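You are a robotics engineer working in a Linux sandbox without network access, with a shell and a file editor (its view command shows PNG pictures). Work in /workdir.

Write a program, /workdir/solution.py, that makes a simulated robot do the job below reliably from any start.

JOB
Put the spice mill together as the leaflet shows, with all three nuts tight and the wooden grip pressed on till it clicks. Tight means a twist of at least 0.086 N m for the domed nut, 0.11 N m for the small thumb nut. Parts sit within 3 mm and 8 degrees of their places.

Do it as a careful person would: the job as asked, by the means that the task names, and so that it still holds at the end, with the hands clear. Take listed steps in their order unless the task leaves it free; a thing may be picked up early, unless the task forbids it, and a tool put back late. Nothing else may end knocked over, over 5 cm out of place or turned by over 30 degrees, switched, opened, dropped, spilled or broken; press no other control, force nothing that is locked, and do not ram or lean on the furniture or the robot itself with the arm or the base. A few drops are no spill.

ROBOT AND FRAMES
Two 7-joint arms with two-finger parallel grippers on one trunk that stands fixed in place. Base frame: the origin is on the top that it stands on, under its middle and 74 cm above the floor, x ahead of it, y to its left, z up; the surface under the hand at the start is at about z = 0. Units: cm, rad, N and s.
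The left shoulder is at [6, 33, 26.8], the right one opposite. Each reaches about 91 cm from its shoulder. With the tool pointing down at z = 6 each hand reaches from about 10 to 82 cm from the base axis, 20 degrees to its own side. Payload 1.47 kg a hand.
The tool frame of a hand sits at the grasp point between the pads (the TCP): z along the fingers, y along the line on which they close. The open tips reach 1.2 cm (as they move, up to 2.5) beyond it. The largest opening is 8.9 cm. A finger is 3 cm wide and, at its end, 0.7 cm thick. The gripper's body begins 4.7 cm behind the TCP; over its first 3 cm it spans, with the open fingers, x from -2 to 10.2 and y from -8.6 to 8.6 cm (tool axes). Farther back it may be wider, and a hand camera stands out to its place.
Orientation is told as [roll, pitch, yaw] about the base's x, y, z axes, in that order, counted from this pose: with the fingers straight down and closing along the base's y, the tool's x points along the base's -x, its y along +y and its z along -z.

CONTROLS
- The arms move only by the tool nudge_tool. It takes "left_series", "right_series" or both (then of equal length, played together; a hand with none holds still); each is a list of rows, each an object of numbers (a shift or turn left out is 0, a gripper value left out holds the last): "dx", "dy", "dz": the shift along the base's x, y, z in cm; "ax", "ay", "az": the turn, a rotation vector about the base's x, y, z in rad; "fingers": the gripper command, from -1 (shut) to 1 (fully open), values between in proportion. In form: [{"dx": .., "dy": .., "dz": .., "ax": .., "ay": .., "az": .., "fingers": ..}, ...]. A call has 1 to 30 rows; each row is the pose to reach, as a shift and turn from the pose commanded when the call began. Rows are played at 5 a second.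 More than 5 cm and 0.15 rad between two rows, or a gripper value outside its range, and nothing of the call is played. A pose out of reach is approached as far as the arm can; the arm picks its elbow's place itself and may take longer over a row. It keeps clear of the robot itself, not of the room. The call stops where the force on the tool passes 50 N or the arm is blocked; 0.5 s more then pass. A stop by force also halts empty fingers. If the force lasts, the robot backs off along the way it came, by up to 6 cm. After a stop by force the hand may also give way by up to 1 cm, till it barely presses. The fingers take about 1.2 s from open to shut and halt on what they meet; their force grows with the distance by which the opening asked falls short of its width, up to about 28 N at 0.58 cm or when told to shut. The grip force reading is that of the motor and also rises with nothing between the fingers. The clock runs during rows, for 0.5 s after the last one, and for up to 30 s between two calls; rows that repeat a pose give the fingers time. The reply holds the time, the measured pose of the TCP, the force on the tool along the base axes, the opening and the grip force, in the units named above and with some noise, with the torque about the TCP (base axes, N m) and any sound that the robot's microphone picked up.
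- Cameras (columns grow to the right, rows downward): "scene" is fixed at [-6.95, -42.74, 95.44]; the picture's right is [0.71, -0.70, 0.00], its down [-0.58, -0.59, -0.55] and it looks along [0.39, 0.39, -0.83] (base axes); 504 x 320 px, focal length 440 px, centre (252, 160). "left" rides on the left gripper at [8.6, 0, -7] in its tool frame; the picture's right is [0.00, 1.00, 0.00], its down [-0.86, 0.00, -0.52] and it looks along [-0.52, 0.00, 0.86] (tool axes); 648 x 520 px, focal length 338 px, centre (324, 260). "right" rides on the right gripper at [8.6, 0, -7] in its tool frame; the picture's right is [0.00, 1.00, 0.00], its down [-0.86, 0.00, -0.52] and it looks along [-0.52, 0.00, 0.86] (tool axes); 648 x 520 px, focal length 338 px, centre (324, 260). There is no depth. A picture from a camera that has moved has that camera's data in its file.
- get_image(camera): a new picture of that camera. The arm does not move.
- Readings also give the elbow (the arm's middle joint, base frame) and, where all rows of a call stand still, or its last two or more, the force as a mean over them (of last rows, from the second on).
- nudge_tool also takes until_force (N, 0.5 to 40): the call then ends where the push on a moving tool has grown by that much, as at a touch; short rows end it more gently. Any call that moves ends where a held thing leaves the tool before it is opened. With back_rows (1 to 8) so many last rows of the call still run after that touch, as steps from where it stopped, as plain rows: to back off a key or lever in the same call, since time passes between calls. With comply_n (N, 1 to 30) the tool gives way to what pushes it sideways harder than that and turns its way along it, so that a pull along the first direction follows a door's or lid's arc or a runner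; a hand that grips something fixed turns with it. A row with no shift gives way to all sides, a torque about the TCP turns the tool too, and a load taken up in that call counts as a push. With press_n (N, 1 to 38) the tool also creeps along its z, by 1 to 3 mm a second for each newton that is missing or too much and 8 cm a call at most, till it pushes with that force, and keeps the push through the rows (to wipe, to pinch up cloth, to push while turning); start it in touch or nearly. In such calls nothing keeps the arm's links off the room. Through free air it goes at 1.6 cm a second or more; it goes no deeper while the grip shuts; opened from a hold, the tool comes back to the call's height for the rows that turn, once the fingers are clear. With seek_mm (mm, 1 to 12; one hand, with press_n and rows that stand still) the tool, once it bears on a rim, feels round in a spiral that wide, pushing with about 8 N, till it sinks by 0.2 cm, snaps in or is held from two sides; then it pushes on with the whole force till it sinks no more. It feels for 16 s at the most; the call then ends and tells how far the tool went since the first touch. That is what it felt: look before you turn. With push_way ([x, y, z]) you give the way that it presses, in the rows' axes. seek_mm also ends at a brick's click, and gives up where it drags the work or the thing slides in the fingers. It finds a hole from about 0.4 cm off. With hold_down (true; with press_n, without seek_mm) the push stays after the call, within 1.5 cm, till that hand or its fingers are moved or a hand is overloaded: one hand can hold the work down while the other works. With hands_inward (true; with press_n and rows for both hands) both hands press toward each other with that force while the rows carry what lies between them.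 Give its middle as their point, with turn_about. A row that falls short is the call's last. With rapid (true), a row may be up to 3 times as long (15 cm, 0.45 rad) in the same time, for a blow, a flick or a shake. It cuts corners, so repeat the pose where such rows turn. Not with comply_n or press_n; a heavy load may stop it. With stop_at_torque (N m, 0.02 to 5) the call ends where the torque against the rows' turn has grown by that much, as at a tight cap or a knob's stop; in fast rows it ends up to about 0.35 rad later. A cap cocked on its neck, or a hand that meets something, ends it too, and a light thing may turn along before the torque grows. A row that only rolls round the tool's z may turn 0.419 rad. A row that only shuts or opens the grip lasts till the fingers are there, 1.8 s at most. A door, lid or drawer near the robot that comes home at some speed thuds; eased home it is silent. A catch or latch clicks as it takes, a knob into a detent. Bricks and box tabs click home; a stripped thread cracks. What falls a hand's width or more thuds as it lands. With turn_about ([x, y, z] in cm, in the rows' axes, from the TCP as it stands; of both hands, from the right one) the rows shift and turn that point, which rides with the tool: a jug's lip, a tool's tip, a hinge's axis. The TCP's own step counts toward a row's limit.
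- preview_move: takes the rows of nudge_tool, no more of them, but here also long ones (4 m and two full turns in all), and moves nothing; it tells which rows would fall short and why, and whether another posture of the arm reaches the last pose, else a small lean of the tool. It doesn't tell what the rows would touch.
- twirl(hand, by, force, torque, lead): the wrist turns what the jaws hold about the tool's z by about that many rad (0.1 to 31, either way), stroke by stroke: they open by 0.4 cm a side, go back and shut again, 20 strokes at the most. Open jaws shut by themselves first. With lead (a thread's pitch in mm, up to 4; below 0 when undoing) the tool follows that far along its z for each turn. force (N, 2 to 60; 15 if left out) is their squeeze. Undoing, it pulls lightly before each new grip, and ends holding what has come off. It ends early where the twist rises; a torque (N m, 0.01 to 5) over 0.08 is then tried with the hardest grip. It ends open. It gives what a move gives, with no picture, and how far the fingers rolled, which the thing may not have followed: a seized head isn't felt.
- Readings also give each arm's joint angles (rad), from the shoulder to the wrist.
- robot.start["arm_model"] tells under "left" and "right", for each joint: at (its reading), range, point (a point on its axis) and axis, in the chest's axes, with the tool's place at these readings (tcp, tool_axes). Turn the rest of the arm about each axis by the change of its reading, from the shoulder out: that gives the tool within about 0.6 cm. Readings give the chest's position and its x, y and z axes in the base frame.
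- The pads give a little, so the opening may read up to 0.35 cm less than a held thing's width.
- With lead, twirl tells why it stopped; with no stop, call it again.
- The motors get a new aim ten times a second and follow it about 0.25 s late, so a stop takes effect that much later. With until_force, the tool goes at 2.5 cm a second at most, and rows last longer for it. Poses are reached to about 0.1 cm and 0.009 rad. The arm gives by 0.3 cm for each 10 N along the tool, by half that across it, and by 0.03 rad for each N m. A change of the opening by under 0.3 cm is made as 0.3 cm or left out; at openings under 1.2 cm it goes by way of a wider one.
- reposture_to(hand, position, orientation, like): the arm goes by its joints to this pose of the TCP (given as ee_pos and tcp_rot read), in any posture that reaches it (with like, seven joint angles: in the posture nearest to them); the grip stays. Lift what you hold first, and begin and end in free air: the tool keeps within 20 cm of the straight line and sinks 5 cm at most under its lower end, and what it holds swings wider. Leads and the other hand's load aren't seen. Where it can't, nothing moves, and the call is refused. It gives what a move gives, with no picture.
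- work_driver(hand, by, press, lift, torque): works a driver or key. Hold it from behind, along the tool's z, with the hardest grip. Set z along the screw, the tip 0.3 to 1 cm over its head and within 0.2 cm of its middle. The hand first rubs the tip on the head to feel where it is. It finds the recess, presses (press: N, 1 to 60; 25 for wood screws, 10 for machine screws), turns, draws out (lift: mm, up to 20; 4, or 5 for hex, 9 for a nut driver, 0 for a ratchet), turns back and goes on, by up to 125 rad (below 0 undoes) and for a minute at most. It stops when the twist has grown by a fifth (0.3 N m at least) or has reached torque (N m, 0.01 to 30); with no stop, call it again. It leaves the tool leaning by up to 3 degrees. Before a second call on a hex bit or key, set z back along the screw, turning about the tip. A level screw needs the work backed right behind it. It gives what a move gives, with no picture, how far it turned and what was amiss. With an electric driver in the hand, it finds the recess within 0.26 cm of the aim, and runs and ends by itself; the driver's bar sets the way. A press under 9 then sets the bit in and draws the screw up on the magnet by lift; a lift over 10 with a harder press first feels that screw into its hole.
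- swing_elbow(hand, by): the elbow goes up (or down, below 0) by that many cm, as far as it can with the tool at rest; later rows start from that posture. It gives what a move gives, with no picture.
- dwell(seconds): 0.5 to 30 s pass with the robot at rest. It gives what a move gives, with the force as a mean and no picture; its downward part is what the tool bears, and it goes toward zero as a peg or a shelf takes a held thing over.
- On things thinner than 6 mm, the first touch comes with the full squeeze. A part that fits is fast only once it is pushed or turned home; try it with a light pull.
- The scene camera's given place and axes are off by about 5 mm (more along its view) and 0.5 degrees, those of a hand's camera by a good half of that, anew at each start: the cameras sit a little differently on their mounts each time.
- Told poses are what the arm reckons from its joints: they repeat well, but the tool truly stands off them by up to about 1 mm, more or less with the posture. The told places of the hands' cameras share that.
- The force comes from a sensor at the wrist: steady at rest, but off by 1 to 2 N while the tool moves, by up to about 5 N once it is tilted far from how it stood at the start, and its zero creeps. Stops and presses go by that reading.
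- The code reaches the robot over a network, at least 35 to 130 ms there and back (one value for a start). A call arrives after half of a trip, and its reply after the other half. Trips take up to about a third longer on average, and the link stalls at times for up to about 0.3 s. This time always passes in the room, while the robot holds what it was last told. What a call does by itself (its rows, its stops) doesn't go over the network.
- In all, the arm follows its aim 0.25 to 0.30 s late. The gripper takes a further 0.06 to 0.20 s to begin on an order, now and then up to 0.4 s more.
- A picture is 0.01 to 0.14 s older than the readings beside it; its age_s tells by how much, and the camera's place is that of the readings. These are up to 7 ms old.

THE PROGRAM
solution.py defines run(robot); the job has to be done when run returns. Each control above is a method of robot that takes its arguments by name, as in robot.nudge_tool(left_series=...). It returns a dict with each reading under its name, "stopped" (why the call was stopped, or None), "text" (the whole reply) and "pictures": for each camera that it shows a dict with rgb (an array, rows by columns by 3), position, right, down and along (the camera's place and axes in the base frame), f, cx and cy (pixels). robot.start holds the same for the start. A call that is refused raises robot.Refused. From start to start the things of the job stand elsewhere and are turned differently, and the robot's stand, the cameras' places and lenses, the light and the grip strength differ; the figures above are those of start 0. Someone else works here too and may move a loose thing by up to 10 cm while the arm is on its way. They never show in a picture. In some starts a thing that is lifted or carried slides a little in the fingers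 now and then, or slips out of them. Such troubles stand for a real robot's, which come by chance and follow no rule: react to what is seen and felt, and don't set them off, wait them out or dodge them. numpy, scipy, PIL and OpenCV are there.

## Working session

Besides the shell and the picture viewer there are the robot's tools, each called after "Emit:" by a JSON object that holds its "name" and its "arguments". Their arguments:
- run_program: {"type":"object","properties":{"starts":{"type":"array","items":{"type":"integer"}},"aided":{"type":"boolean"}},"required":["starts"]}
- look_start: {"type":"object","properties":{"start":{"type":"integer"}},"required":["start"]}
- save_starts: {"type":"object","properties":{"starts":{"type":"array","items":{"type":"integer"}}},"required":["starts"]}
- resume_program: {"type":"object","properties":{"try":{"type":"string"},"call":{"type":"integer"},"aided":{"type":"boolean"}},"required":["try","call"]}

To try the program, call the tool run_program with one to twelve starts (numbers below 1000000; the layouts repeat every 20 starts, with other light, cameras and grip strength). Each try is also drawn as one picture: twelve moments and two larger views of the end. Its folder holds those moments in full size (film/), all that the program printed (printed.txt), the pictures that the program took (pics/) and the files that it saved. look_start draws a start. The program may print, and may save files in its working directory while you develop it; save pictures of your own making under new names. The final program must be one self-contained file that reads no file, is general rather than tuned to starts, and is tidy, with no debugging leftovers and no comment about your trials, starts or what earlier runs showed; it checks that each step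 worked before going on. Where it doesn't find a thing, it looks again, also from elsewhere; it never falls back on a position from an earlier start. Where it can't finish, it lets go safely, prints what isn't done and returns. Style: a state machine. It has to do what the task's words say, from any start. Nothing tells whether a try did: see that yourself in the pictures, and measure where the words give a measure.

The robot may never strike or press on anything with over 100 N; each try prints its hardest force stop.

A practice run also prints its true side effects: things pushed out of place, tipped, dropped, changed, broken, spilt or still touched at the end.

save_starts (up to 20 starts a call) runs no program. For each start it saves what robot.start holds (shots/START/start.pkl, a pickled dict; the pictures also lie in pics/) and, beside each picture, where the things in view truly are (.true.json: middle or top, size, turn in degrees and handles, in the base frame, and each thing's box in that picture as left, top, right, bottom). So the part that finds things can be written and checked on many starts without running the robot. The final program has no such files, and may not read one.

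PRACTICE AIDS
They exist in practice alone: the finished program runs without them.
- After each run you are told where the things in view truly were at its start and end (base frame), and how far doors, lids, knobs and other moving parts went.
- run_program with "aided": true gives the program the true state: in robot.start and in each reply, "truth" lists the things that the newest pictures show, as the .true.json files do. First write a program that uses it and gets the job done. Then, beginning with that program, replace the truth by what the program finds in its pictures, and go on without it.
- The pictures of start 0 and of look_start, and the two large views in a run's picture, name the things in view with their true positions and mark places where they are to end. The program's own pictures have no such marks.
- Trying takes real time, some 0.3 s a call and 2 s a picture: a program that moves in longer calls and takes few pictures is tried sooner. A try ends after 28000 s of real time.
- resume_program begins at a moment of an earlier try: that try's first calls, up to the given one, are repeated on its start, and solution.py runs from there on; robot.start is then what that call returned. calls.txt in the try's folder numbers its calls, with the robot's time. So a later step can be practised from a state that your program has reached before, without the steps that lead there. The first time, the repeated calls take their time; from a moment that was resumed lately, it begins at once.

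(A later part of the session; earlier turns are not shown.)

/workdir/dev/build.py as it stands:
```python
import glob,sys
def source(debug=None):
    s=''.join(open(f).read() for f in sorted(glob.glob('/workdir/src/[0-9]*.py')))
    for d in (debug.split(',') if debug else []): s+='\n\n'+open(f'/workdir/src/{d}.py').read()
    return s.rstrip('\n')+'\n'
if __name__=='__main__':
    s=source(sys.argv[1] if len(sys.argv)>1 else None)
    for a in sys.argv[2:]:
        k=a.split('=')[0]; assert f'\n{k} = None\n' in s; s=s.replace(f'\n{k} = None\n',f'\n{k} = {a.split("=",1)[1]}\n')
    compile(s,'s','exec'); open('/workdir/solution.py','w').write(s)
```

```bash
cd /workdir; ls runs | tail -8; ls runs/024_start0 runs/024_start9; python dev/build.py debug "RESUME=('024_start0',262)"; tail -5 solution.py; cat dev/lg.sh
```

```text
023_start17
023_start18
023_start19
024_start0
024_start2
024_start4
024_start7
024_start9
runs/024_start0:
calls.txt
film
film.png
log.txt
pics
printed.txt
snap_105.pkl
snap_139.pkl
snap_174.pkl
snap_221.pkl
snap_262.pkl
snap_28.pkl
solution.py
tape.pkl

runs/024_start9:
calls.txt
film
film.png
log.txt
pics
printed.txt
snap_119.pkl
snap_159.pkl
snap_204.pkl
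snap_245.pkl
snap_28.pkl
snap_77.pkl
solution.py
tape.pkl
            restore(job, pickle.load(open(f'/workdir/runs/{folder}/snap_{n}.pkl', 'rb')))
        job.run(State.NEXT_PART if RESUME else State.SURVEY)
    except Exception:
        rec.say(traceback.format_exc())
        print(traceback.format_exc()[-600:])
grep -v '^    [0-9]' /workdir/runs/$1/log.txt | awk '/^\[/{printf "%s",$0;next}{print}' | grep -v '^     [a-z]' | cut -c1-${2:-190}
```

```bash
cd /workdir; cat src/60_bench.py
```

```text
# ---------------------------------------------------------------- what stands where

TABLE = np.array([(-4, -66), (68, 66)])


class Ground:
    """The height of whatever stands within some radius of each place."""
    CORNER, SIZE = np.array([-15, -85]), np.array([100, 170])

    def __init__(self, things):
        self.points, self.maps = np.vstack([np.zeros((1, 3)), *(thing.skin for thing in things)]), {}

    def cells(self, P, cell):
        return tuple((np.clip(P[:, :2] - self.CORNER, 0, self.SIZE) / cell + 0.5).astype(int).T)

    def height(self, P, radius):
        cell = max(0.1, radius / 5)
        if radius not in self.maps:
            grid = np.zeros((self.SIZE / cell).astype(int) + 2, np.float32)
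            np.maximum.at(grid, self.cells(self.points, cell), self.points[:, 2].astype(np.float32))
            span = 2 * round(radius / cell) + 1
            self.maps[radius] = cv2.dilate(grid, cv2.getStructuringElement(cv2.MORPH_ELLIPSE, (span, span)))
        return self.maps[radius][self.cells(P, cell)]

    def gap(self, P, radius):
        return (P[:, 2] - self.height(P, radius)).min()

    def stand(self, thing, flip=0.0):
        """The thing stood on its foot, or with a flip on its head, at the place where it is."""
        R = about_z(heading(thing.R @ about_y(flip))) @ about_y(flip)
        level = resting(thing.shape, R, 0).moved([*thing.middle[:2], 0])
        return level.moved(np.median(self.height(level.dots(100), 0.2)) * UP)


@lru_cache(2)
def ground_of(*things):
    return Ground(things)


class Bench:
    def __init__(self):
        self.things, self.boards, self.fitted, self.woods, self.mistaken = {}, [], [], {}, []

    @property
    def box(self):
        return self.things["box"]

    def ground(self, without=None):
        return ground_of(*self.boards, *(thing for name, thing in self.things.items() if name != without))

    def move_box(self, box):
        for name in self.fitted:
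            self.things[name] = self.things[name].within(self.box.R, self.box.t).placed(box.R, box.t)
        self.things["box"] = box

    def find_fixtures(self, views):
        """Finds the box, the boards, the leaflet and the napkin, and with them how the cameras are mounted."""
        self.woods = {side: wood_colour([view for view in views if view.side == side]) for side in ("left", "right")}
        relief = Relief(views, *TABLE, 0.4)
        (box,), = relief.peaks(poses_of("box"), 1, 1)
        boards = [board for board, in relief.peaks(poses_of("board"), 40, 1, [box]) if shade(board, views, self.woods)[2] < -0.2]
        boards = boards[:1] + [board for board in boards if distance(board.t, boards[0].t) > 22][:1]
        if len(boards) < 2:
            return False
        box, *self.boards = adjust([box, *boards], [LEVEL] * 3, views, (8, 6, 4, 3, 2, 1.5), UNKNOWN_MOUNT)
        leaflets = relief.peaks(poses_of("leaflet"), 4, 1, [box, *self.boards])
        self.things["box"] = self.front_forward(box, views)
        self.things["leaflet"] = best_of([refine(leaflet, views, tie=LEVEL) for leaflet, in leaflets], views)
        self.find_fittings(views)
        self.find_napkin(views)
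        return support(box, views)[0] > 0.4

    def front_forward(self, box, views):
        """The box with the side that bears the yellow label as its front."""
        def label(box):
            P = box.at([(-6.05, y, z) for y in np.linspace(-2, 2, 9) for z in (5.7, 6.0, 6.3)])
            facing = [view for view in views if unit(view.eye - P[0]) @ box.R[:, 0] < -0.17]
            seen = [tint(view.colours(P, box.shape), self.woods[view.side]) for view in facing]
            seen = [np.percentile(tints[:, 0] + tints[:, 2], 70) for tints in seen if len(tints) > 15]
            return np.median(seen) if seen else -0.6

        return max(box, box.moved(R=about_z(np.pi)), key=label)

    def find_fittings(self, views):
        def choices(board, fittings):
            for R in (board.R, board.R @ about_z(np.pi)):
                things = {name: Thing(SHAPES[name], R, board.t + R @ place) for name, place in fittings.items()}
                yield sum(support(thing, views)[1] for thing in things.values()), things

        ways = [[max(choices(*pair), key=lambda choice: choice[0]) for pair in zip(boards, FITTINGS)]
                for boards in (self.boards, self.boards[::-1])]
        for _, things in max(ways, key=lambda way: way[0][0] + way[1][0]):
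            self.things.update(things)

    def find_napkin(self, views):
        x, y = np.meshgrid(*(np.arange(*ends) for ends in TABLE.T), indexing="ij")
        P, votes = np.c_[x.ravel(), y.ravel(), np.ones(x.size)], np.zeros(x.size)
        for view in views:
            tints = tint(view.colours(P), self.woods[view.side])
            votes[view.sees(P)] += np.where(tints[:, 2] > 0.4, 1, -0.5)
        _, labels, stats, _ = cv2.connectedComponentsWithStats((votes > 0).reshape(x.shape).astype(np.uint8))
        for k in np.flatnonzero(stats[1:, cv2.CC_STAT_AREA] > 30) + 1:
            middle, size, angle = cv2.minAreaRect(P[labels.ravel() == k, :2].astype(np.float32))
            block = Block(both(size[0] / 2 + 1), both(size[1] / 2 + 1), (0, 7.5))
            self.things[f"napkin {k}"] = Thing(Shape([block], gap=5), about_z(np.radians(angle)), [*middle, 0])

    def off_colour(self, kind, thing, views):
        lo, hi = np.array(LOOKS[kind][1:]).T
        colour = shade(thing, views, self.woods)
        return (((colour - np.clip(colour, lo, hi)) / (0.4, 0.15, 0.15)) ** 2).sum()

    def merit(self, kind, thing, views, ground):
        """About 1 for a part that is really there: by its edges, its colour and how it rests."""
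        P = thing.dots(300)
        gaps = P[:, 2] - ground.height(P, 0.2)
        unsteady = max(gaps.min() - 0.3, 0) + (0 if kind in KEPT_ON else 2 * np.mean(gaps < -0.35))
        return support(thing, views)[1] / LOOKS[kind][0] - min(self.off_colour(kind, thing, views), 2) - unsteady

    def candidates(self, kind, relief, count, each):
        """Where a part of this kind may be, with its merit, the best first."""
        ground, found, keeper = self.ground(), [], self.things.get(KEPT_ON.get(kind))
        if keeper:
            thing = refine(Thing(SHAPES[kind], keeper.R, keeper.t), relief.views, (3, 2, 1.5), STANDING)
            merit = self.merit(kind, thing, relief.views, ground)
            if merit > 0.45:
                return [(merit, thing)]
        taken = [thing for name, thing in self.things.items() if name not in ("rails", "peg")]
        taken += [thing for thing in self.mistaken if thing.shape is SHAPES[kind]]
        for poses in relief.peaks(poses_of(kind), count, each, taken):
            views = best_views(poses[0], relief.views)
            if views and self.off_colour(kind, poses[0], views) < 2:
                things = [refine(pose, views, (4, 3, 2)) for pose in poses] + [refine(ground.stand(poses[0]), views, tie=LEVEL)]
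                found += [(self.merit(kind, thing, views, ground), thing) for thing in things]
        return sorted(found, key=lambda pair: -pair[0])

    def find_parts(self, relief):
        """Enters the parts that are not yet known and that the pictures show."""
        for kind, names in NAMES.items():
            missing = [name for name in names if name not in self.things]
            found = self.candidates(kind, relief, int(4 + 60 / LOOKS[kind][0]), 4) if missing else []
            for name in missing:
                if found and found[0][0] > 0.25:
                    self.things[name] = found[0][1]
                    found = [pair for pair in found if distance(pair[1].middle, self.things[name].middle) > 1.8]

    def find_parts_anew(self, relief):
        loose = {name: self.things.pop(name) for name in KIND if name in self.things and name not in self.fitted}
        self.find_parts(relief)
        self.things.update({name: thing for name, thing in loose.items() if name not in self.things})

    def measure_all(self, views):
        """Measures the box, the boards and the cameras' mounts once more, now along with the parts that are well seen."""
        parts = [self.things[name] for name in KIND if name in self.things and support(self.things[name], views)[0] > 0.5]
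        fixtures = [self.box, *self.boards]
        fitted = adjust(fixtures + parts, [LEVEL] * 3 + [FREE] * len(parts), views, (4, 3, 2, 2, 1.5, 1.5) * 3, UNKNOWN_MOUNT)
        self.things["box"], *self.boards = fitted[:3]
        self.find_fittings(views)

    def locate(self, name, views):
        """Measures a part in close pictures of the place where it is thought to be, or forgets it."""
        kind, guess = KIND[name], self.things.pop(name)
        ground, reach = self.ground(), guess.shape.radius + 4

        def merit(thing):
            return self.merit(kind, thing, views, ground)

        def levelled(thing):
            stood = ground.stand(thing, np.pi * (thing.R[2, 2] < 0))
            return best_of([refine(stood, views, (span, 3, 2, 1.5), LEVEL) for span in (3, 5, 8)], views)

        found = self.candidates(kind, Relief(views, guess.middle[:2] - reach, guess.middle[:2] + reach, 0.15), 3, 5)
        thing = max([refine(guess, views), levelled(guess), *(thing for _, thing in found)], key=merit)
        for angle in (0.3, 0.12):
            turns = [*leanings((0, 1), (angle, 4)), turn(np.pi * thing.R[:, 0])]
            thing = max((refine(thing.moved(R=R), views) for R in turns), key=merit)
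        if kind in SAME_WAY_UP and thing.R[2, 2] < 0:
            thing = thing.moved(R=turn(np.pi * thing.R[:, 0]))
        level = levelled(thing)
        if merit(level) > merit(thing) - 0.08 * abs(merit(thing)) - 0.1 * (angle_between(level.R, thing.R) < 0.07):
            thing = level
        if merit(thing) < 0.3 or support(thing, views)[0] < 0.38:
            self.mistaken.append(guess)
            return False
        if kind == "drawer":
            thing = max(thing, thing.moved(1.8 * thing.R[:, 0], turn(np.pi * thing.R[:, 2])), key=lambda way: self.knob(way, views))
        if kind in ROUND:
            thing = Thing(thing.shape, about_z(np.arctan2(thing.R[1, 2], thing.R[0, 2])) @ about_y(tilt(thing.R)), thing.t)
        self.things[name] = keyed(kind, thing, views) if kind in KEYS else thing
        return True

    def knob(self, drawer, views):
        """How well the pictures show a knob where the drawer has it in this pose."""
        self.things["drawer"] = drawer
        return support(Thing(KNOB, drawer.R, drawer.t), views)[1]

    def confirm(self, name, view, earlier):
        """Whether a part is still where it was measured; the new picture then goes into the measure."""
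        thing = self.things[name]
        seen = refine(thing, [view], (4, 3, 2, 1.5), STANDING)
        if distance(seen.t, thing.t) > 0.4 or support(seen, [view])[0] < 0.4:
            return False
        self.things[name] = refine(thing, [view, *earlier], (3, 2, 1.5), STANDING if tilt(thing.R) > 0.01 else SHIFT_ONLY)
        return True

    def measure_mill(self, views, things=(), ties=()):
        """Measures the box, the spindle and the crank, which may shift a little, along with other things."""
        names = [name for name in ("spindle", "crank") if name in self.fitted]
        own = [self.box, *(self.things[name] for name in names)]
        own_ties = [LEVEL, STANDING, SWINGING][:len(own)]
        box, *rest = adjust([*own, *things], [*own_ties, *ties], views, (4, 3, 2, 2, 1.5, 1.5), KNOWN_MOUNT)
        self.move_box(box)
        self.things.update(zip(names, rest))
        return rest[len(names):]

    def follow_box(self, views):
        """Measures the box anew and tells how far it has moved."""
        old = self.things.pop("box")
        box = refine(old, views, (8, 5, 3, 2, 1.5), LEVEL)
        if support(box, views)[0] < 0.45:
            places = Relief(views, old.t[:2] - 25, old.t[:2] + 25, 0.4).peaks(poses_of("box"), 3, 2)
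            box = best_of([box, *(refine(pose, views, (8, 5, 3, 2, 1.5), LEVEL) for poses in places for pose in poses)], views)
            if box.R[:, 0] @ old.R[:, 0] < 0:
                box = box.moved(R=about_z(np.pi))
        self.things["box"] = old
        self.move_box(box)
        return distance(box.t, old.t) + 9 * angle_between(box.R, old.R)
```

```bash
cd /workdir; sleep 240; cat /tmp/dry_all.txt; ls -la /tmp/dry*.txt | head -30
```

```text
-rw-r--r-- 1 agent agent 371 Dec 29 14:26 /tmp/dry0.txt
-rw-r--r-- 1 agent agent 353 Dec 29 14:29 /tmp/dry1.txt
-rw-r--r-- 1 agent agent   0 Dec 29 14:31 /tmp/dry10.txt
-rw-r--r-- 1 agent agent   0 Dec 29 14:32 /tmp/dry11.txt
-rw-r--r-- 1 agent agent 498 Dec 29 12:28 /tmp/dry12.txt
-rw-r--r-- 1 agent agent 421 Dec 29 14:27 /tmp/dry14.txt
-rw-r--r-- 1 agent agent 353 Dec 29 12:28 /tmp/dry16.txt
-rw-r--r-- 1 agent agent 474 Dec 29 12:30 /tmp/dry19.txt
-rw-r--r-- 1 agent agent 327 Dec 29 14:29 /tmp/dry2.txt
-rw-r--r-- 1 agent agent 379 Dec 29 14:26 /tmp/dry3.txt
-rw-r--r-- 1 agent agent 394 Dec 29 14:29 /tmp/dry4.txt
-rw-r--r-- 1 agent agent 402 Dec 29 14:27 /tmp/dry5.txt
-rw-r--r-- 1 agent agent 339 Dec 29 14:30 /tmp/dry6.txt
-rw-r--r-- 1 agent agent 388 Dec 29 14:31 /tmp/dry7.txt
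-rw-r--r-- 1 agent agent 438 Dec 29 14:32 /tmp/dry8.txt
-rw-r--r-- 1 agent agent 375 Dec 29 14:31 /tmp/dry9.txt
-rw-r--r-- 1 agent agent   0 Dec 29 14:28 /tmp/dry_all.txt
```

Emit:
{"name": "resume_program", "arguments": {"try": "024_start0", "call": 262, "aided": true}}

```text
start 0: the program ran to its end; ended at 931 s after 213 calls; force stops 0; side effects: none; picture: runs/025_start0/film.png
truly, at the start (base frame, cm): spice mill box middle [38.5, 3.7, 4.8], turned -88.0 degrees; spice drawer middle [25.6, 20.5, 2.4], turned -90.0 degrees; mill spindle middle [41.5, 19.3, 7.4], turned -90.0 degrees; cone burr middle [43.4, 24.7, 1.8], turned 61.0 degrees; ring burr middle [43.9, 38.1, 1.6], turned 84.0 degrees; red hopper middle [28.0, 32.0, 3.3], turned 0.0 degrees; hopper cover middle [33.4, -34.5, 1.9], turned 5.0 degrees; spacer collar middle [27.6, -20.4, 1.3], turned 171.0 degrees; iron crank middle [45.0, -28.3, 2.0], turned -2.0 degrees; crank washer middle [22.5, -15.0, 2.0], turned -90.0 degrees; small thumb nut middle [22.5, -25.8, 1.8], turned -90.0 degrees; small thumb nut middle [26.2, -29.9, 1.8], turned 74.0 degrees; domed nut middle [47.4, -16.2, 1.6], turned -80.0 degrees; wooden crank grip middle [44.2, -35.5, 1.3], turned -98.0 degrees; spice mill leaflet middle [58.4, 9.3, 13.3], turned -91.0 degrees; burr board middle [32.5, 26.5, 1.9], turned -90.0 degrees
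truly, at the end (base frame, cm): spice mill box middle [38.6, 3.7, 4.8], turned -87.0 degrees; spice drawer middle [36.4, 3.6, 2.8], turned -87.0 degrees; mill spindle middle [38.4, 3.7, 11.5], turned 13.0 degrees; cone burr middle [38.4, 3.7, 8.2], turned -30.0 degrees; ring burr middle [38.4, 3.6, 8.2], turned 93.0 degrees; red hopper middle [38.4, 3.7, 10.5], turned 93.0 degrees; hopper cover middle [33.4, -34.5, 1.9], turned 5.0 degrees; spacer collar middle [27.6, -20.4, 1.3], turned 171.0 degrees; iron crank middle [45.0, -28.3, 2.0], turned -2.0 degrees; crank washer middle [22.5, -15.0, 2.0], turned -90.0 degrees; small thumb nut middle [22.5, -25.8, 1.8], turned -90.0 degrees; small thumb nut middle [26.2, -29.9, 1.8], turned 74.0 degrees; domed nut middle [47.4, -16.2, 1.6], turned -80.0 degrees; wooden crank grip middle [44.2, -35.5, 1.3], turned -98.0 degrees; burr board middle [32.5, 26.5, 1.9], turned -90.0 degrees
GRASP: refused: it found no way there; nothing moved
GRASP: the left arm fell short
GRASP: the left arm fell short
GRASP: the left arm fell short
GRASP: the left arm fell short
GRASP: the left arm fell short
GRASP: the left arm fell short
GRASP: the left arm fell short
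GRASP: the left arm fell short
GRASP: the left arm fell short
GRASP: the left arm fell short
GRASP: the left arm fell short
GRASP: the left arm fell short
GRASP: the left arm fell short
GRASP: refused: it found no way there; nothing moved
GRASP: the left arm fell short
GRASP: refused: it found no way there; nothing moved
Not done: left thumb nut, right thumb nut, cover, collar, crank, washer, domed nut, grip.
```

```bash
cd /workdir; cat /tmp/dry_all.txt; sed -n 1,70p runs/025_start0/log.txt | cut -c1-220
```

```text
--- 1
CHOOSE no way to grasp the cone ['choose:1750'] [(array([45.2, 27.2, 12.6]), array([ 0.08, -0.22,  0.11,  2.68, -0.27,  0.45, -2.37])), (array([ 20., -55.,  32.]), array([-1.  , -0.76,  0.  ,  2.41,  0.  ,  1.49, -0.01]))] ('left', array([45.2, 27.2, 12.6]), array([ 0.  , -0.28,  0.35]), array([ 0.08, -0.22,  0.11,  2.68, -0.27,  0.45, -2.37]))
--- 2
The spice mill is put together.
drawe:l 1.2 l-0.2; spind:l 0.0 l0.0; cone:l 1.7 l-0.6 d0.6; ring:l 0.9 l-0.6; hoppe:l 0.7 l0.0; left :r 1.4 l0.0; right:l 0.8 l0.0; cover:r 0.1 l0.0; colla:r 0.7 l0.4; crank:r 2.2 l0.0; washe:l 1.0 l0.0 o0.7; domed:l 1.1 l0.0; grip:r 0.8 l1.0
396 124 {'FIND': 3, 'CHOOSE': 37, 'CARRY': 4}
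--- 4
The spice mill is put together.
drawe:l 0.9 l-0.2; spind:l 0.0 l0.0; cone:l 1.8 l-0.6 d0.6; ring:l 0.8 l-0.6; hoppe:l 1.0 l0.0; left :r>DOWN 0.8 l-0.6; left :r 0.3 l0.0; right:r 2.9 l0.0; cover:r 0.3 l-0.2; colla:r 0.1 l0.0; crank:r 1.2 l0.0 o0.7; washe:r 1.1 l-0.2 o0.7; domed:r>DOWN 0.8 l0.2; domed:l 0.6 l0.0; grip:r 0.3 l-1.0
430 129 {'FIND': 4, 'CHOOSE': 43, 'CARRY': 5, 'CHECK': 2}
--- 6
The spice mill is put together.
drawe:l 1.2 l-0.2; spind:l 0.0 l0.0; cone:l 1.9 l-0.6 d0.6; ring:l 1.0 l-0.6; hoppe:l 0.7 l0.0; left :r 1.1 l0.0; right:r 2.2 l0.0; cover:l 0.0 l0.0; colla:r 0.5 l0.0; crank:r 0.1 l0.0; washe:l 1.0 l0.0 o0.7; domed:l 0.3 l0.0; grip:r 0.8 l1.0
397 122 {'FIND': 3, 'CHOOSE': 34, 'CARRY': 5, 'CHECK': 2}
--- 7
The spice mill is put together.
drawe:l>DOWN 0.6 l0.0; drawe:l 0.5 l-0.2; spind:l 0.0 l0.0; cone:l 1.9 l-0.6 d0.6; ring:l 0.9 l-0.6; hoppe:l 1.0 l0.0; left :r>DOWN 1.4 l-0.6; left :r 0.7 l0.0; right:r 2.7 l0.0; cover:r 0.2 l-0.2; colla:r 0.6 l0.4; crank:r 0.7 l0.0; washe:r 1.3 l-0.4 o0.7; domed:l 0.8 l0.0; grip:r 0.7 l1.0
450 129 {'FIND': 5, 'CHOOSE': 49, 'CARRY': 6, 'CHECK': 2}
--- 8
The spice mill is put together.
drawe:l 1.4 l-0.2; spind:l 0.0 l0.0; cone:l 1.9 l-0.6 d0.6; ring:l 0.9 l-0.6; hoppe:l>DOWN 0.7 l-0.6; hoppe:r 1.4 l0.0; left :r>DOWN 1.2 l-0.6; left :r 0.8 l0.0; right:r>DOWN 1.3 l-0.6; right:l 0.7 l0.0; cover:r 0.4 l-0.2; colla:r 0.1 l0.0; crank:r 0.4 l0.0; washe:r 1.4 l-0.4 o0.7; domed:r>DOWN 2.2 l-0.4; domed:l 1.3 l0.0; grip:r 1.7 l-1.0
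481 134 {'FIND': 6, 'CHOOSE': 85, 'CARRY': 7, 'CHECK': 1}
--- 9
The spice mill is put together.
drawe:r 0.5 l0.0; spind:l 0.0 l0.0; cone:l 2.6 l0.6 d0.6; ring:l 1.0 l-0.4; hoppe:l 0.3 l0.0; left :r 1.4 l0.0; right:r>DOWN 1.2 l-0.6; right:l 0.2 l0.0; cover:r 0.3 l-0.2; colla:r 0.2 l0.0; crank:r 0.2 l0.0; washe:r 1.6 l-0.4 o0.7; domed:r>DOWN 0.4 l0.0; domed:l 0.1 l0.0; grip:r 1.2 l-1.0
432 130 {'FIND': 4, 'CHOOSE': 32, 'CARRY': 5}
--- 10
The spice mill is put together.
drawe:l 1.4 l-0.2; spind:l 0.0 l0.0; cone:l 2.1 l0.6 d0.6; ring:l 0.8 l-0.6; hoppe:l>DOWN 0.9 l-0.6; hoppe:r 1.3 l0.0; left :l>DOWN 1.8 l-0.6; left :r 0.9 l0.0; right:r>DOWN 2.1 l-0.4; right:l 1.0 l0.0; cover:r 0.5 l-0.4; colla:r 0.3 l0.0; crank:r 0.6 l0.0; washe:r 1.5 l-0.4 o0.7; domed:r>DOWN 0.9 l0.2 d0.0; domed:l 0.7 l0.0; grip:r 0.8 l-1.0
471 135 {'FIND': 5, 'CHOOSE': 96, 'CARRY': 6, 'CHECK': 1}
--- 11
The spice mill is put together.
drawe:l 1.6 l-0.2; spind:l 0.0 l0.0; cone:l 2.2 l-0.6 d0.6; ring:l 1.0 l-0.6; hoppe:l>DOWN 1.5 l-0.4; hoppe:r 0.2 l0.0; left :r>DOWN 1.3 l-0.4; left :r 0.4 l0.0; right:r>DOWN 0.9 l-0.6; right:l 0.1 l0.0; cover:r 0.4 l-0.2; colla:r 0.6 l0.4; crank:r 0.3 l-0.2 d0.2; washe:r 1.3 l-0.4 o0.7; domed:l 0.4 l0.0; grip:l 1.9 l1.0
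448 133 {'FIND': 7, 'CHOOSE': 111, 'CARRY': 5}
--- 12
The spice mill is put together.
drawe:l 1.6 l-0.2; spind:l 0.0 l0.0; cone:l 2.5 l0.6 d0.6; ring:l 0.9 l-0.6; hoppe:l>DOWN 1.4 l-0.6; hoppe:l 1.6 l0.0; left :r>DOWN 1.0 l-0.6; left :r 1.5 l0.0; right:r>DOWN 1.1 l-0.6; right:l 0.9 l0.0; cover:r 0.5 l-0.4; colla:r 0.7 l-0.2; crank:r 0.8 l0.0; washe:r 1.3 l-0.4 o0.7; domed:l 0.3 l0.0; grip:r>DOWN 0.9 l-2.2; grip:l 1.5 l-1.0
476 142 {'FIND': 6, 'CHOOSE': 116, 'CARRY': 9}
--- 13
The spice mill is put together.
drawe:l 0.8 l-0.2; spind:l 0.0 l0.0; cone:l 1.9 l-0.6 d0.6; ring:l 1.0 l-0.6; hoppe:l 1.0 l0.0; left :r>DOWN 1.6 l-0.6; left :r 0.7 l0.0; right:r>DOWN 0.7 l-0.4; right:l>DOWN 0.5 l-0.2; right:l 0.9 l0.0; cover:r 0.1 l0.2; colla:r 0.9 l-0.4; crank:r 1.4 l0.0; washe:r 1.3 l-0.4 o0.7; domed:l 1.0 l0.0; grip:r 0.7 l1.0
467 135 {'FIND': 4, 'CHOOSE': 52, 'CARRY': 7, 'CHECK': 1}
--- 15
The spice mill is put together.
drawe:l 1.2 l-0.2; spind:l 0.0 l0.0; cone:l 1.7 l-0.6 d0.6; ring:l 0.9 l-0.6; hoppe:l 0.7 l0.0; left :r 0.6 l0.0; right:l>DOWN 0.8 l-0.2; right:l 0.5 l0.0; cover:r 0.2 l0.2; colla:r 0.2 l0.0; crank:r 1.9 l0.0; washe:l 1.0 l0.0 o0.7; domed:r>DOWN 0.9 l0.2; domed:l 0.3 l0.0; grip:r 0.7 l1.0
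428 131 {'FIND': 4, 'CHOOSE': 40, 'CARRY': 4}
--- 16
CHOOSE no way to grasp the crank ['choose:1750'] [(array([20., 55., 32.]), array([-1.  , -0.76,  0.  ,  2.41,  0.  ,  1.49, -0.01])), (array([38.8, -5.7, 15.3]), array([ 0.67,  0.12, -0.05,  2.1 ,  0.18,  1.16,  0.52]))] ('right', array([38.8, -5.7, 15.3]), array([ 0.  , -0.28,  3.14]), array([ 0.67,  0.12, -0.05,  2.1 ,  0.18,  1.16,  0.52]))
--- 17
The spice mill is put together.
drawe:l 0.8 l-0.2; spind:l 0.0 l0.0; cone:l 2.1 l0.6 d0.6; ring:l 1.0 l-0.6; hoppe:l 0.1 l0.0; left :r 0.7 l0.0; right:r>DOWN 1.1 l-0.6; right:l 0.1 l0.0; cover:r 0.2 l-0.2; colla:r 0.8 l0.6; crank:r 1.1 l0.0; washe:r 1.3 l-0.4 o0.7; domed:l 1.1 l0.0; grip:l 1.9 l-1.0
399 126 {'FIND': 5, 'CHOOSE': 34, 'CARRY': 4}
--- 18
The spice mill is put together.
drawe:l 0.0 l0.0; spind:r 0.0 l0.0; cone:r 1.5 l-0.4 d1.1; ring:l 1.0 l0.6; hoppe:l 0.3 l0.0; left :r 1.2 l0.0; right:r>DOWN 0.9 l-0.6; right:r 0.4 l0.0; cover:r 0.3 l-0.2; colla:r 0.7 l0.4; crank:r 1.2 l0.0; washe:r 1.7 l-0.4 o0.7; domed:r>DOWN 0.1 l0.0; domed:l 0.2 l0.0; grip:r 0.7 l-1.0
422 130 {'FIND': 4, 'CHOOSE': 41, 'CARRY': 6, 'CHECK': 3}
--- 19
The spice mill is put together.
drawe:l 1.6 l-0.2; spind:l 0.0 l0.0; cone:l 1.8 l-0.6 d0.6; ring:l 0.9 l-0.6; hoppe:l>DOWN 1.2 l-0.6; hoppe:l 1.6 l0.0; left :l>DOWN 1.5 l-0.2; left :r 0.7 l0.0; right:r>DOWN 1.8 l-0.6; right:l 1.1 l0.0; cover:r 0.2 l-0.2; colla:r 0.7 l-0.2; crank:r 1.4 l-0.2; washe:r 1.3 l-0.4 o0.7; domed:l 0.8 l0.0; grip:r 0.7 l1.0
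451 132 {'FIND': 7, 'CHOOSE': 118, 'CARRY': 6, 'CHECK': 1}
[262 506s] NEXT_PART 
  => FIND cpu 0.0
[262 506s] FIND left thumb nut
    263 l reposture_to  p 41.25,37.92,27.09 r -0.01,0.01,-1.83 w 8.64 F -0.3,0.0,0.4 Tz 0.010
    264 l reposture_to  p 19.99,54.93,31.98 r 0.00,0.00,-2.15 w 8.64 F -0.3,-0.1,0.4 Tz 0.010
    265 r reposture_to  p 27.31,-24.04,12.59 r 0.00,-0.48,-2.79 w 0.00 F 0.5,-0.1,0.5 Tz -0.030
    266 r 2  p 27.34,-24.07,12.59 r -0.00,-0.48,-2.79 w 0.41 F 0.3,-0.2,0.7 Tz -0.030
    267 pic right
    268 r reposture_to  p 20.85,-16.87,15.75 r 0.00,-0.48,-1.39 w 0.41 F 0.4,0.0,-0.1 Tz -0.010
    269 pic right
  => CHOOSE cpu 1.0 left thumb nut at [ 22.55 -25.86   1.8 ] tilt 0 yaw -147 | err [ 0.05 -0.06 -0.  ] tilt 0 yaw 0
[269 516s] CHOOSE left thumb nut
  => GRASP cpu 1.4 left seat True cost 2.8 x 0.0 lean 0.00 aside 0 depth 0.6 open 3.9 drop 0.00
[269 516s] GRASP left thumb nut
    270 r reposture_to  p 19.97,-55.06,32.08 r -0.01,0.00,2.15 w 0.41 F 0.4,-0.4,0.2 Tz 0.010
    271 l reposture_to  p 50.32,26.93,27.94 r -0.22,0.13,-2.53 w 8.64 F 0.1,0.1,-0.1 Tz 0.020
    272 reposture_to REFUSED it found no way there; nothing moved
  => TROUBLE refused: it found no way there; nothing moved cpu 0.1 left thumb nut at [ 22.55 -25.86   1.8 ] tilt 0 yaw -147 | err [ 0.05 -0.06 -0.  ] tilt 0 yaw 0
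[272 523s] RECOVER left thumb nut
    273 l 2  p 50.26,27.12,27.96 r -0.22,0.13,-2.53 w 8.64 F -0.5,0.3,0.2 Tz -0.010
    274 l 10 until_force=8 p 50.91,26.27,32.87 r -0.22,0.13,-2.53 w 8.64 F -0.1,0.2,0.2 Tz 0.000
  => FIND cpu 0.0 left thumb nut at [ 22.55 -25.86   1.8 ] tilt 0 yaw -147 | err [ 0.05 -0.06 -0.  ] tilt 0 yaw 0
[274 526s] FIND left thumb nut
    275 l reposture_to  p 19.95,54.96,31.91 r 0.00,-0.00,-2.15 w 8.64 F -0.4,0.2,0.2 Tz 0.010
    276 r reposture_to  p 27.47,-24.17,12.48 r 0.00,-0.48,-2.79 w 0.41 F 0.5,-0.3,0.3 Tz -0.050
    277 pic right
    278 r reposture_to  p 21.03,-16.91,15.59 r -0.00,-0.48,-1.39 w 0.41 F 0.7,-0.2,0.2 Tz -0.030
    279 pic right
  => CHOOSE cpu 1.0 left thumb nut at [ 22.56 -25.86   1.8 ] tilt 0 yaw -132 | err [ 0.06 -0.06 -0.  ] tilt 0 yaw 0
[279 533s] CHOOSE left thumb nut
  => GRASP cpu 1.4 left seat True cost 3.1 x 0.0 lean 0.00 aside 0 depth 0.6 open 3.9 drop 0.00
[279 533s] GRASP left thumb nut
    280 r reposture_to  p 19.97,-55.03,32.03 r -0.00,0.00,2.15 w 0.41 F 0.2,-0.6,0.6 Tz 0.010
    281 l 3  p 20.05,54.98,34.07 r 0.00,-0.00,-2.15 w 8.64 F -0.5,0.0,0.0 Tz 0.010
    282 l reposture_to  p 49.56,23.60,38.49 r -0.24,-0.11,2.68 w 8.64 F -0.3,0.1,0.2 Tz -0.010
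    283 l reposture_to  p 22.64,-25.72,34.07 r -0.00,0.00,1.36 w 8.64 F -0.3,0.0,-0.1 Tz 0.010
    284 l 13  p 22.58,-25.88,31.58 r -0.00,0.00,1.36 w 8.64 F -0.2,-0.1,0.5 Tz 0.010
  => TROUBLE the left arm fell short cpu 0.1 left thumb nut at [ 22.56 -25.86   1.8 ] tilt 0 yaw -132 | err [ 0.06 -0.06 -0.  ] tilt 0 yaw 0
[284 546s] RECOVER left thumb nut
    285 l 2  p 22.58,-25.88,31.59 r -0.00,0.00,1.36 w 8.64 F -0.3,-0.3,0.6 Tz 0.010
    286 l 11 until_force=8 p 22.54,-25.85,36.54 r 0.00,0.00,1.36 w 8.64 F -0.4,-0.3,0.3 Tz 0.000
  => FIND cpu 0.0 left thumb nut at [ 22.56 -25.86   1.8 ] tilt 0 yaw -132 | err [ 0.06 -0.06 -0.  ] tilt 0 yaw 0
[286 550s] FIND left thumb nut
    287 l reposture_to  p 49.75,22.88,39.96 r -0.23,-0.10,2.65 w 8.64 F -0.6,0.1,0.4 Tz -0.010
    288 l reposture_to  p 19.98,54.99,31.92 r 0.00,-0.00,-2.15 w 8.64 F -0.2,-0.3,0.5 Tz 0.010
    289 r reposture_to  p 27.45,-24.10,12.44 r 0.00,-0.48,-2.79 w 0.41 F 0.2,-0.3,0.2 Tz -0.030
    290 pic right
    291 r reposture_to  p 21.06,-16.91,15.52 r -0.00,-0.48,-1.39 w 0.41 F 0.5,-0.3,0.4 Tz -0.020
    292 pic right
  => CHOOSE cpu 1.1 left thumb nut at [ 22.56 -25.87   1.8 ] tilt 0 yaw -139 | err [ 0.06 -0.07 -0.  ] tilt 0 yaw 0
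[292 558s] CHOOSE left thumb nut
  => GRASP cpu 1.5 left seat True cost 3.4 x 0.0 lean 0.00 aside 0 depth 0.6 open 3.9 drop 0.00
[292 558s] GRASP left thumb nut
    293 r reposture_to  p 20.00,-55.04,32.06 r 0.00,0.00,2.15 w 0.41 F 0.3,-0.6,-0.2 Tz 0.020
    294 l 3  p 19.97,54.97,33.99 r 0.00,-0.00,-2.15 w 8.64 F -0.3,-0.1,0.4 Tz 0.000
    295 l reposture_to  p 49.54,23.45,38.49 r -0.25,-0.06,2.88 w 8.64 F -0.4,0.2,-0.1 Tz 0.000
    296 l reposture_to  p 22.59,-25.83,34.03 r -0.00,-0.00,1.76 w 8.64 F -0.5,-0.2,0.4 Tz 0.000
    297 l 13  p 22.56,-25.85,31.93 r -0.00,-0.00,1.76 w 8.64 F -0.7,-0.2,0.4 Tz 0.010
  => TROUBLE the left arm fell short cpu 0.2 left thumb nut at [ 22.56 -25.87   1.8 ] tilt 0 yaw -139 | err [ 0.06 -0.07 -0.  ] tilt 0 yaw 0
[297 572s] RECOVER left thumb nut
    298 l 2  p 22.56,-25.84,31.92 r -0.00,-0.00,1.76 w 8.64 F -0.7,-0.4,0.3 Tz 0.010
    299 l 11 until_force=8 p 22.54,-25.85,36.93 r -0.00,-0.00,1.76 w 8.64 F -0.7,-0.1,0.4 Tz 0.010
  => FIND cpu 0.0 left thumb nut at [ 22.56 -25.87   1.8 ] tilt 0 yaw -139 | err [ 0.06 -0.07 -0.  ] tilt 0 yaw 0
[299 575s] FIND left thumb nut
    300 l reposture_to  p 49.87,22.38,40.44 r -0.25,-0.05,2.83 w 8.64 F -0.3,-0.2,0.2 Tz 0.000
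    301 l reposture_to  p 20.04,54.93,31.98 r 0.01,-0.00,-2.15 w 8.64 F -0.5,-0.3,0.1 Tz 0.020
    302 r reposture_to  p 27.41,-24.09,12.49 r 0.00,-0.48,-2.79 w 0.41 F 0.5,0.0,0.5 Tz -0.040
    303 pic right
    304 r reposture_to  p 21.00,-16.96,15.61 r 0.01,-0.48,-1.40 w 0.41 F 0.5,-0.3,-0.1 Tz -0.020
    305 pic right
```

```bash
cd /workdir; cat src/40_body.py; cat dev/t_dry.py
```

```text
# ---------------------------------------------------------------- the robot's own body

DOWN = np.diag([-1.0, 1.0, -1.0])
CAMERA_AT = np.array([8.6, 0, -7.0])
SIGHT = 0.42  # a hand's camera sees freely past the fingers at this angle to them
WIDEST = 8.9


def tool_axes(yaw, lean=0.0):
    """Fingers down; a positive lean lifts the camera's side of the hand."""
    return about_z(yaw) @ about_y(lean) @ DOWN


def from_angles(angles):
    return about_z(angles[2]) @ about_y(angles[1]) @ turn([angles[0], 0, 0]) @ DOWN


def to_angles(R):
    M = R @ DOWN
    return [np.arctan2(M[2, 1], M[2, 2]), np.arcsin(np.clip(-M[2, 0], -1, 1)), heading(M)]


def camera_pose(target, span, bearing, slant, upright):
    """The tool's pose for looking at a point from this bearing, with the camera over or under the fingers."""
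    R = tool_axes(bearing, SIGHT + slant) if upright else tool_axes(bearing + np.pi, SIGHT - slant)
    return target - R @ (CAMERA_AT + span * np.array([-np.sin(SIGHT), 0, np.cos(SIGHT)])), R


def tip_reach(width):
    """How far the fingertips stand beyond the TCP at this opening."""
    return np.sqrt(30.25 - (width / 2 - 0.9) ** 2) - 2.99


def finger_blocks(width):
    tip, blocks = tip_reach(width), []
    for s in both(1):
        inner = s * width / 2
        blocks += [Block(both(1.5), (inner, inner + s * 0.7), (tip - 4.2, tip)),
                   Block(both(0.8), (inner + s * 0.3, inner + s * 1.35), (tip - 4.2, tip - 0.85)),
                   Block(both(0.9), (inner + s * 0.2, inner + s * 1.9), (tip - 5.2, tip - 3.3))]
    return blocks


def palm_blocks(width):
    tip = tip_reach(width)
    blocks = [Block((-2.1, 2.4), both(5.3), (-9, -4.7)), Block(both(4.4), both(4.6), (-20, -9)),
              Block((-6, -3), both(1.8), (-12, -8)), Block((2, 9.5), both(2.2), (-13.5, -8)),
              Block((7, 10.5), both(2.4), (-10.5, -6.3))]
    for s in both(1):
        blocks += [Block(both(0.8), (0, s * 4.3), (-2.2, 0), at=(0, s * (width / 2 + 1.7), tip - 4.2), R=turn([-s * 0.6, 0, 0])),
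                   Block(both(0.8), (0, s * min(width / 2 + 5.3, 8.7)), (-9, tip - 6.6))]
    return blocks


@lru_cache(None)
def finger_dots(width):
    return np.vstack([block.lines(0.45)[:, :3] for block in finger_blocks(width)])


@lru_cache(None)
def palm_dots(width):
    return np.vstack([block.lines(1.2)[:, :3] for block in palm_blocks(width)] + [palm_blocks(width)[0].skin(1.2)])


def link_block(a, b, radius):
    return Block(both(radius), both(radius), (-radius / 2, np.linalg.norm(b - a) + radius / 2), at=a, R=swing(UP, unit(b - a)))


class Blocks:
    """Many blocks at once, placed by R and t."""

    def __init__(self, blocks, R=np.eye(3), t=np.zeros(3), margin=0.0):
        self.R = R @ np.array([b.R for b in blocks])
        self.at = np.array([b.at for b in blocks]) @ R.T + t
        self.lo, self.hi = np.array([b.lo for b in blocks]) - margin, np.array([b.hi for b in blocks]) + margin

    def own(self, P):
        return (P[None] - self.at[:, None]) @ self.R

    def distance(self, P):
        Q = self.own(P)
        return np.linalg.norm(np.maximum(np.maximum(self.lo[:, None] - Q, Q - self.hi[:, None]), 0), axis=2).min(0)

    def hides(self, P, eye):
        Q = self.own(P)
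        enter, leave = crossing(Q, self.own(eye[None]) - Q, self.lo[:, None], self.hi[:, None])
        return (np.maximum(enter, 0) < np.minimum(leave, 1)).any(0)


CAMERA_STAND = Block((-8, 9), both(6), (0, 90))


class Chain:
    """An arm's joints."""

    def __init__(self, start, side):
        model, chest = start["arm_model"][side], np.array(start["chest position"])
        self.rest, self.limits = np.array(model["at"]), np.array(model["range"])
        self.points, self.axes = np.array(model["point"]) + chest, unit(model["axis"])
        self.tcp, self.tool = np.array(model["tcp"]) + chest, np.array(model["tool_axes"]).T
        self.sense = np.sign(self.axes[0, 2])
        self.cross = np.cross(np.eye(3), self.axes[:, None])
        self.cross2 = self.cross @ self.cross

    def forward(self, q):
        """The tool's place and axes, and each joint's place and axis."""
        angle = (q - self.rest)[:, None, None]
        steps = np.eye(3) + np.sin(angle) * self.cross + (1 - np.cos(angle)) * self.cross2
        R, t, points, axes = np.eye(3), np.zeros(3), np.empty((7, 3)), np.empty((7, 3))
        for i in range(7):
            points[i], axes[i] = R @ self.points[i] + t, R @ self.axes[i]
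            R = R @ steps[i]
            t = points[i] - R @ self.points[i]
        return R @ self.tcp + t, R @ self.tool, points, axes

    def inverse(self, p, R, q, margin=0.08):
        lo, hi = self.limits[:, 0] + margin, self.limits[:, 1] - margin
        for _ in range(40):
            tcp, tool, points, axes = self.forward(q)
            error = np.r_[(p - tcp) / 30, turn_vector(R @ tool.T)]
            if np.abs(error).max() < 2e-3:
                return q
            J = np.r_[np.cross(axes, tcp - points).T / 30, axes.T]
            for _ in range(2):
                step = J.T @ np.linalg.solve(J @ J.T + 1e-4 * np.eye(6), error)
                blocked = ((q <= lo) & (step < 0)) | ((q >= hi) & (step > 0))
                if not blocked.any():
                    break
                J[:, blocked] = 0
            q = np.clip(q + step * min(1, 0.5 / (np.abs(step).max() + 1e-9)), lo, hi)
        return None

    def postures(self, p, R):
        """Joint angles for a pose, with the elbow high and with it to either side."""
        wrist = p - 22 * R[:, 2] - self.points[0]
        for sway in (0, -0.6, 0.6):
            q = np.array([self.sense * np.arctan2(wrist[1], wrist[0]) - 0.8 * sway, -0.4, sway, 2.3, 0, 1.0, 0])
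            _, tool, _, axes = self.forward(q)
            q[6] = np.clip(turn_vector(swing(R[:, 2], tool[:, 2]) @ R @ tool.T) @ axes[6], -2.9, 2.9)
            q = self.inverse(p, R, q)
            if q is not None:
                yield q

    @staticmethod
    def strain(q):
        limits = 2 * max(0, abs(q[6]) - 2.55) + max(0, 0.5 - q[5]) + 2 * max(0, q[3] - 2.7) + max(0, 1.6 - q[3])
        return 0.3 * abs(q[2]) + 0.15 * abs(q[4]) + limits

    def link_blocks(self, q):
        """The column, the upper arm, the forearm and the wrist."""
        tcp, tool, points, _ = self.forward(q)
        return [link_block(points[0] * [1, 1, 0], points[0], 5.5), link_block(points[1], points[3], 6.5),
                link_block(points[3], points[4], 6), link_block(points[4], tcp - 19 * tool[:, 2], 5)]


from lib import *
import lib
class Fake:
    class Refused(Exception): pass
    def __init__(s):
        s.start=S0; s.r={k:v for k,v in S0.items() if k!='pictures'}; s.n=0; s.strokes=0; s.pics=0
    def set(s,side,p,R,q):
        s.r.update({side+'_ee_pos':p,side+'_tcp_rot':to_angles(R),side+'_joint angles':q})
    def nudge_tool(s,left_series=None,right_series=None,**o):
        side='left' if left_series else 'right'; rows=left_series or right_series; s.n+=1
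        assert len(rows)<=30,len(rows); s.last=(side,{k:round(v,2) for k,v in rows[-1].items()})
        p0=np.array(s.r[side+'_ee_pos']); R0=from_angles(s.r[side+'_tcp_rot']); q=np.array(s.r[side+'_joint angles']); text=''; pl,Rl=p0,R0
        for row in rows:
            p=p0+[row['dx'],row['dy'],row['dz']]; R=turn([row['ax'],row['ay'],row['az']])@R0
            a=turn_vector(Rl.T@R); assert distance(p,pl)<=5 and (np.linalg.norm(a)<=0.15 or (np.hypot(*a[:2])<1e-3 and abs(a[2])<0.419)),(p-pl,a); pl,Rl=p,R
            q2=CH[side].inverse(p,R,q,0.0)
            if q2 is None: text='out of reach'; break
            if s.state=='PUSH_HOME' and s.job.target().own(p)[0]>-6.95 and p[2]<6: break
            q=q2; s.set(side,p,R,q)
            if 'fingers' in row:
                w=(row['fingers']+1)*4.45
                if w==0 and s.state in('GRASP','SCREW'): w=s.job.plan.pinch.band.width
                s.r[side+'_grip_width']=w
        s.r.update(text=text,stopped='torque' if 'stop_at_torque' in o else None,heard='snap'); s.r[side+'_ft_torque']=[0,0,.2]
        return dict(s.r)
    def reposture_to(s,hand,position,orientation,like):
        s.last=(hand,np.round(position,1),np.round(orientation,2),np.round(like,2)); s.n+=1; p=np.array(position); R=from_angles(orientation); q=CH[hand].inverse(p,R,np.array(like))
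        if q is None: raise s.Refused('no posture')
        s.set(hand,p,R,q); s.r['stopped']=None; return dict(s.r)
    def get_image(s,camera):
        s.pics+=1
        R=from_angles(s.r[camera+'_tcp_rot']); p=np.array(s.r[camera+'_ee_pos'])
        return {'pictures':{camera:dict(rgb=np.zeros((520,648,3),np.uint8),position=p+R@CAMERA_AT,right=R[:,1],down=R@[-.855,0,-.518],along=R@[-.518,0,.855],f=338,cx=324,cy=260)}}
lib.refine=lambda t,*a,**k:t; lib.support=lambda t,v:(0.7,5); lib.best_of=lambda t,v:t[0]; lib.keyed=lambda k,t,v:t; lib.adjust=lambda t,*a:t
def locate(b,name,views):
    t=b.things[name]
    if KIND[name] in SAME_WAY_UP and t.R[2,2]<0: t=t.moved(R=turn(np.pi*t.R[:,0]))
    if KIND[name] in ROUND: t=Thing(t.shape,about_z(np.arctan2(t.R[1,2],t.R[0,2]))@about_y(tilt(t.R)),t.t)
    b.things[name]=t; return True
Bench.locate=locate
def bench(job,s):
    th,bo=pickle.load(open(f'/tmp/bench{s}.pkl','rb')); b=job.bench; tr=survey_data(s)[1]
    b.boards=[Thing(SHAPES['board'],*x) for x in bo]
    for n,(R,t) in th.items(): b.things[n]=Thing(Shape([Block(both(10),both(7),(0,7.5))],gap=5) if 'nap' in n else SHAPES[KIND.get(n,n)],R,t)
    if 'collar' not in th: b.things['collar']=Thing(SHAPES['collar'],about_z(-.7)@about_y(.49),[46.7,-53,.56])
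    for n,k in KIND.items():
        t=b.things[n]; e,tt=err(tr,k,t)
        if k in KEPT_ON: b.things[n]=Thing(t.shape,np.eye(3),b.things[KEPT_ON[k]].t); continue
        g=b.ground(n)
        if tt<3 or tt>177: b.things[n]=g.stand(t,np.pi*(tt>90))
        else:
            if k in ROUND: t=t.moved(R=about_z(np.arctan2(t.R[1,2],t.R[0,2]))@about_y(np.radians(tt))@t.R.T)
            b.things[n]=t
for s in map(int,sys.argv[1:]):
    r=Fake(); job=Job(r); r.job=job; bench(job,s); out=[]; T=Counter()
    for st in State:
        def wrapd(f,name):
            def g():
                r.state=name; t0=time.process_time()
                try: n=f()
                except Trouble as e:
                    import traceback; print(name,e,[f'{x.name}:{x.lineno}' for x in traceback.extract_tb(e.__traceback__)[1:]],[(h.p.round(1),h.q.round(2)) for h in job.rig.hands],r.last); raise SystemExit
                finally: T[name]+=time.process_time()-t0
                if name=='CHOOSE':
                    p=job.plan; R=p.pinch.pose(p.spin,job.part)[1]
                    out.append(f"{job.step.name[:5]}:{p.hand.side[0]}{'' if p.to_seat else '>DOWN'} {p.cost:.1f} l{p.pinch.lean:.1f}"+(f" o{p.opening-p.pinch.band.width:.1f}" if p.opening-p.pinch.band.width<1 else '')+(f" d{p.goal.drop:.1f}" if p.goal.drop else ''))
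                if name=='CARRY' and job.hand.other.parked: out.append('NOHELPER')
                return n
            return g
        if st is not State.FINISH: setattr(job,st.name.lower(),wrapd(getattr(job,st.name.lower()),st.name))
    print('---',s); job.run(State.SQUARE_BOX); print('; '.join(out)); print(r.n,r.pics,{k:round(v) for k,v in T.items() if v>1},flush=True)
```

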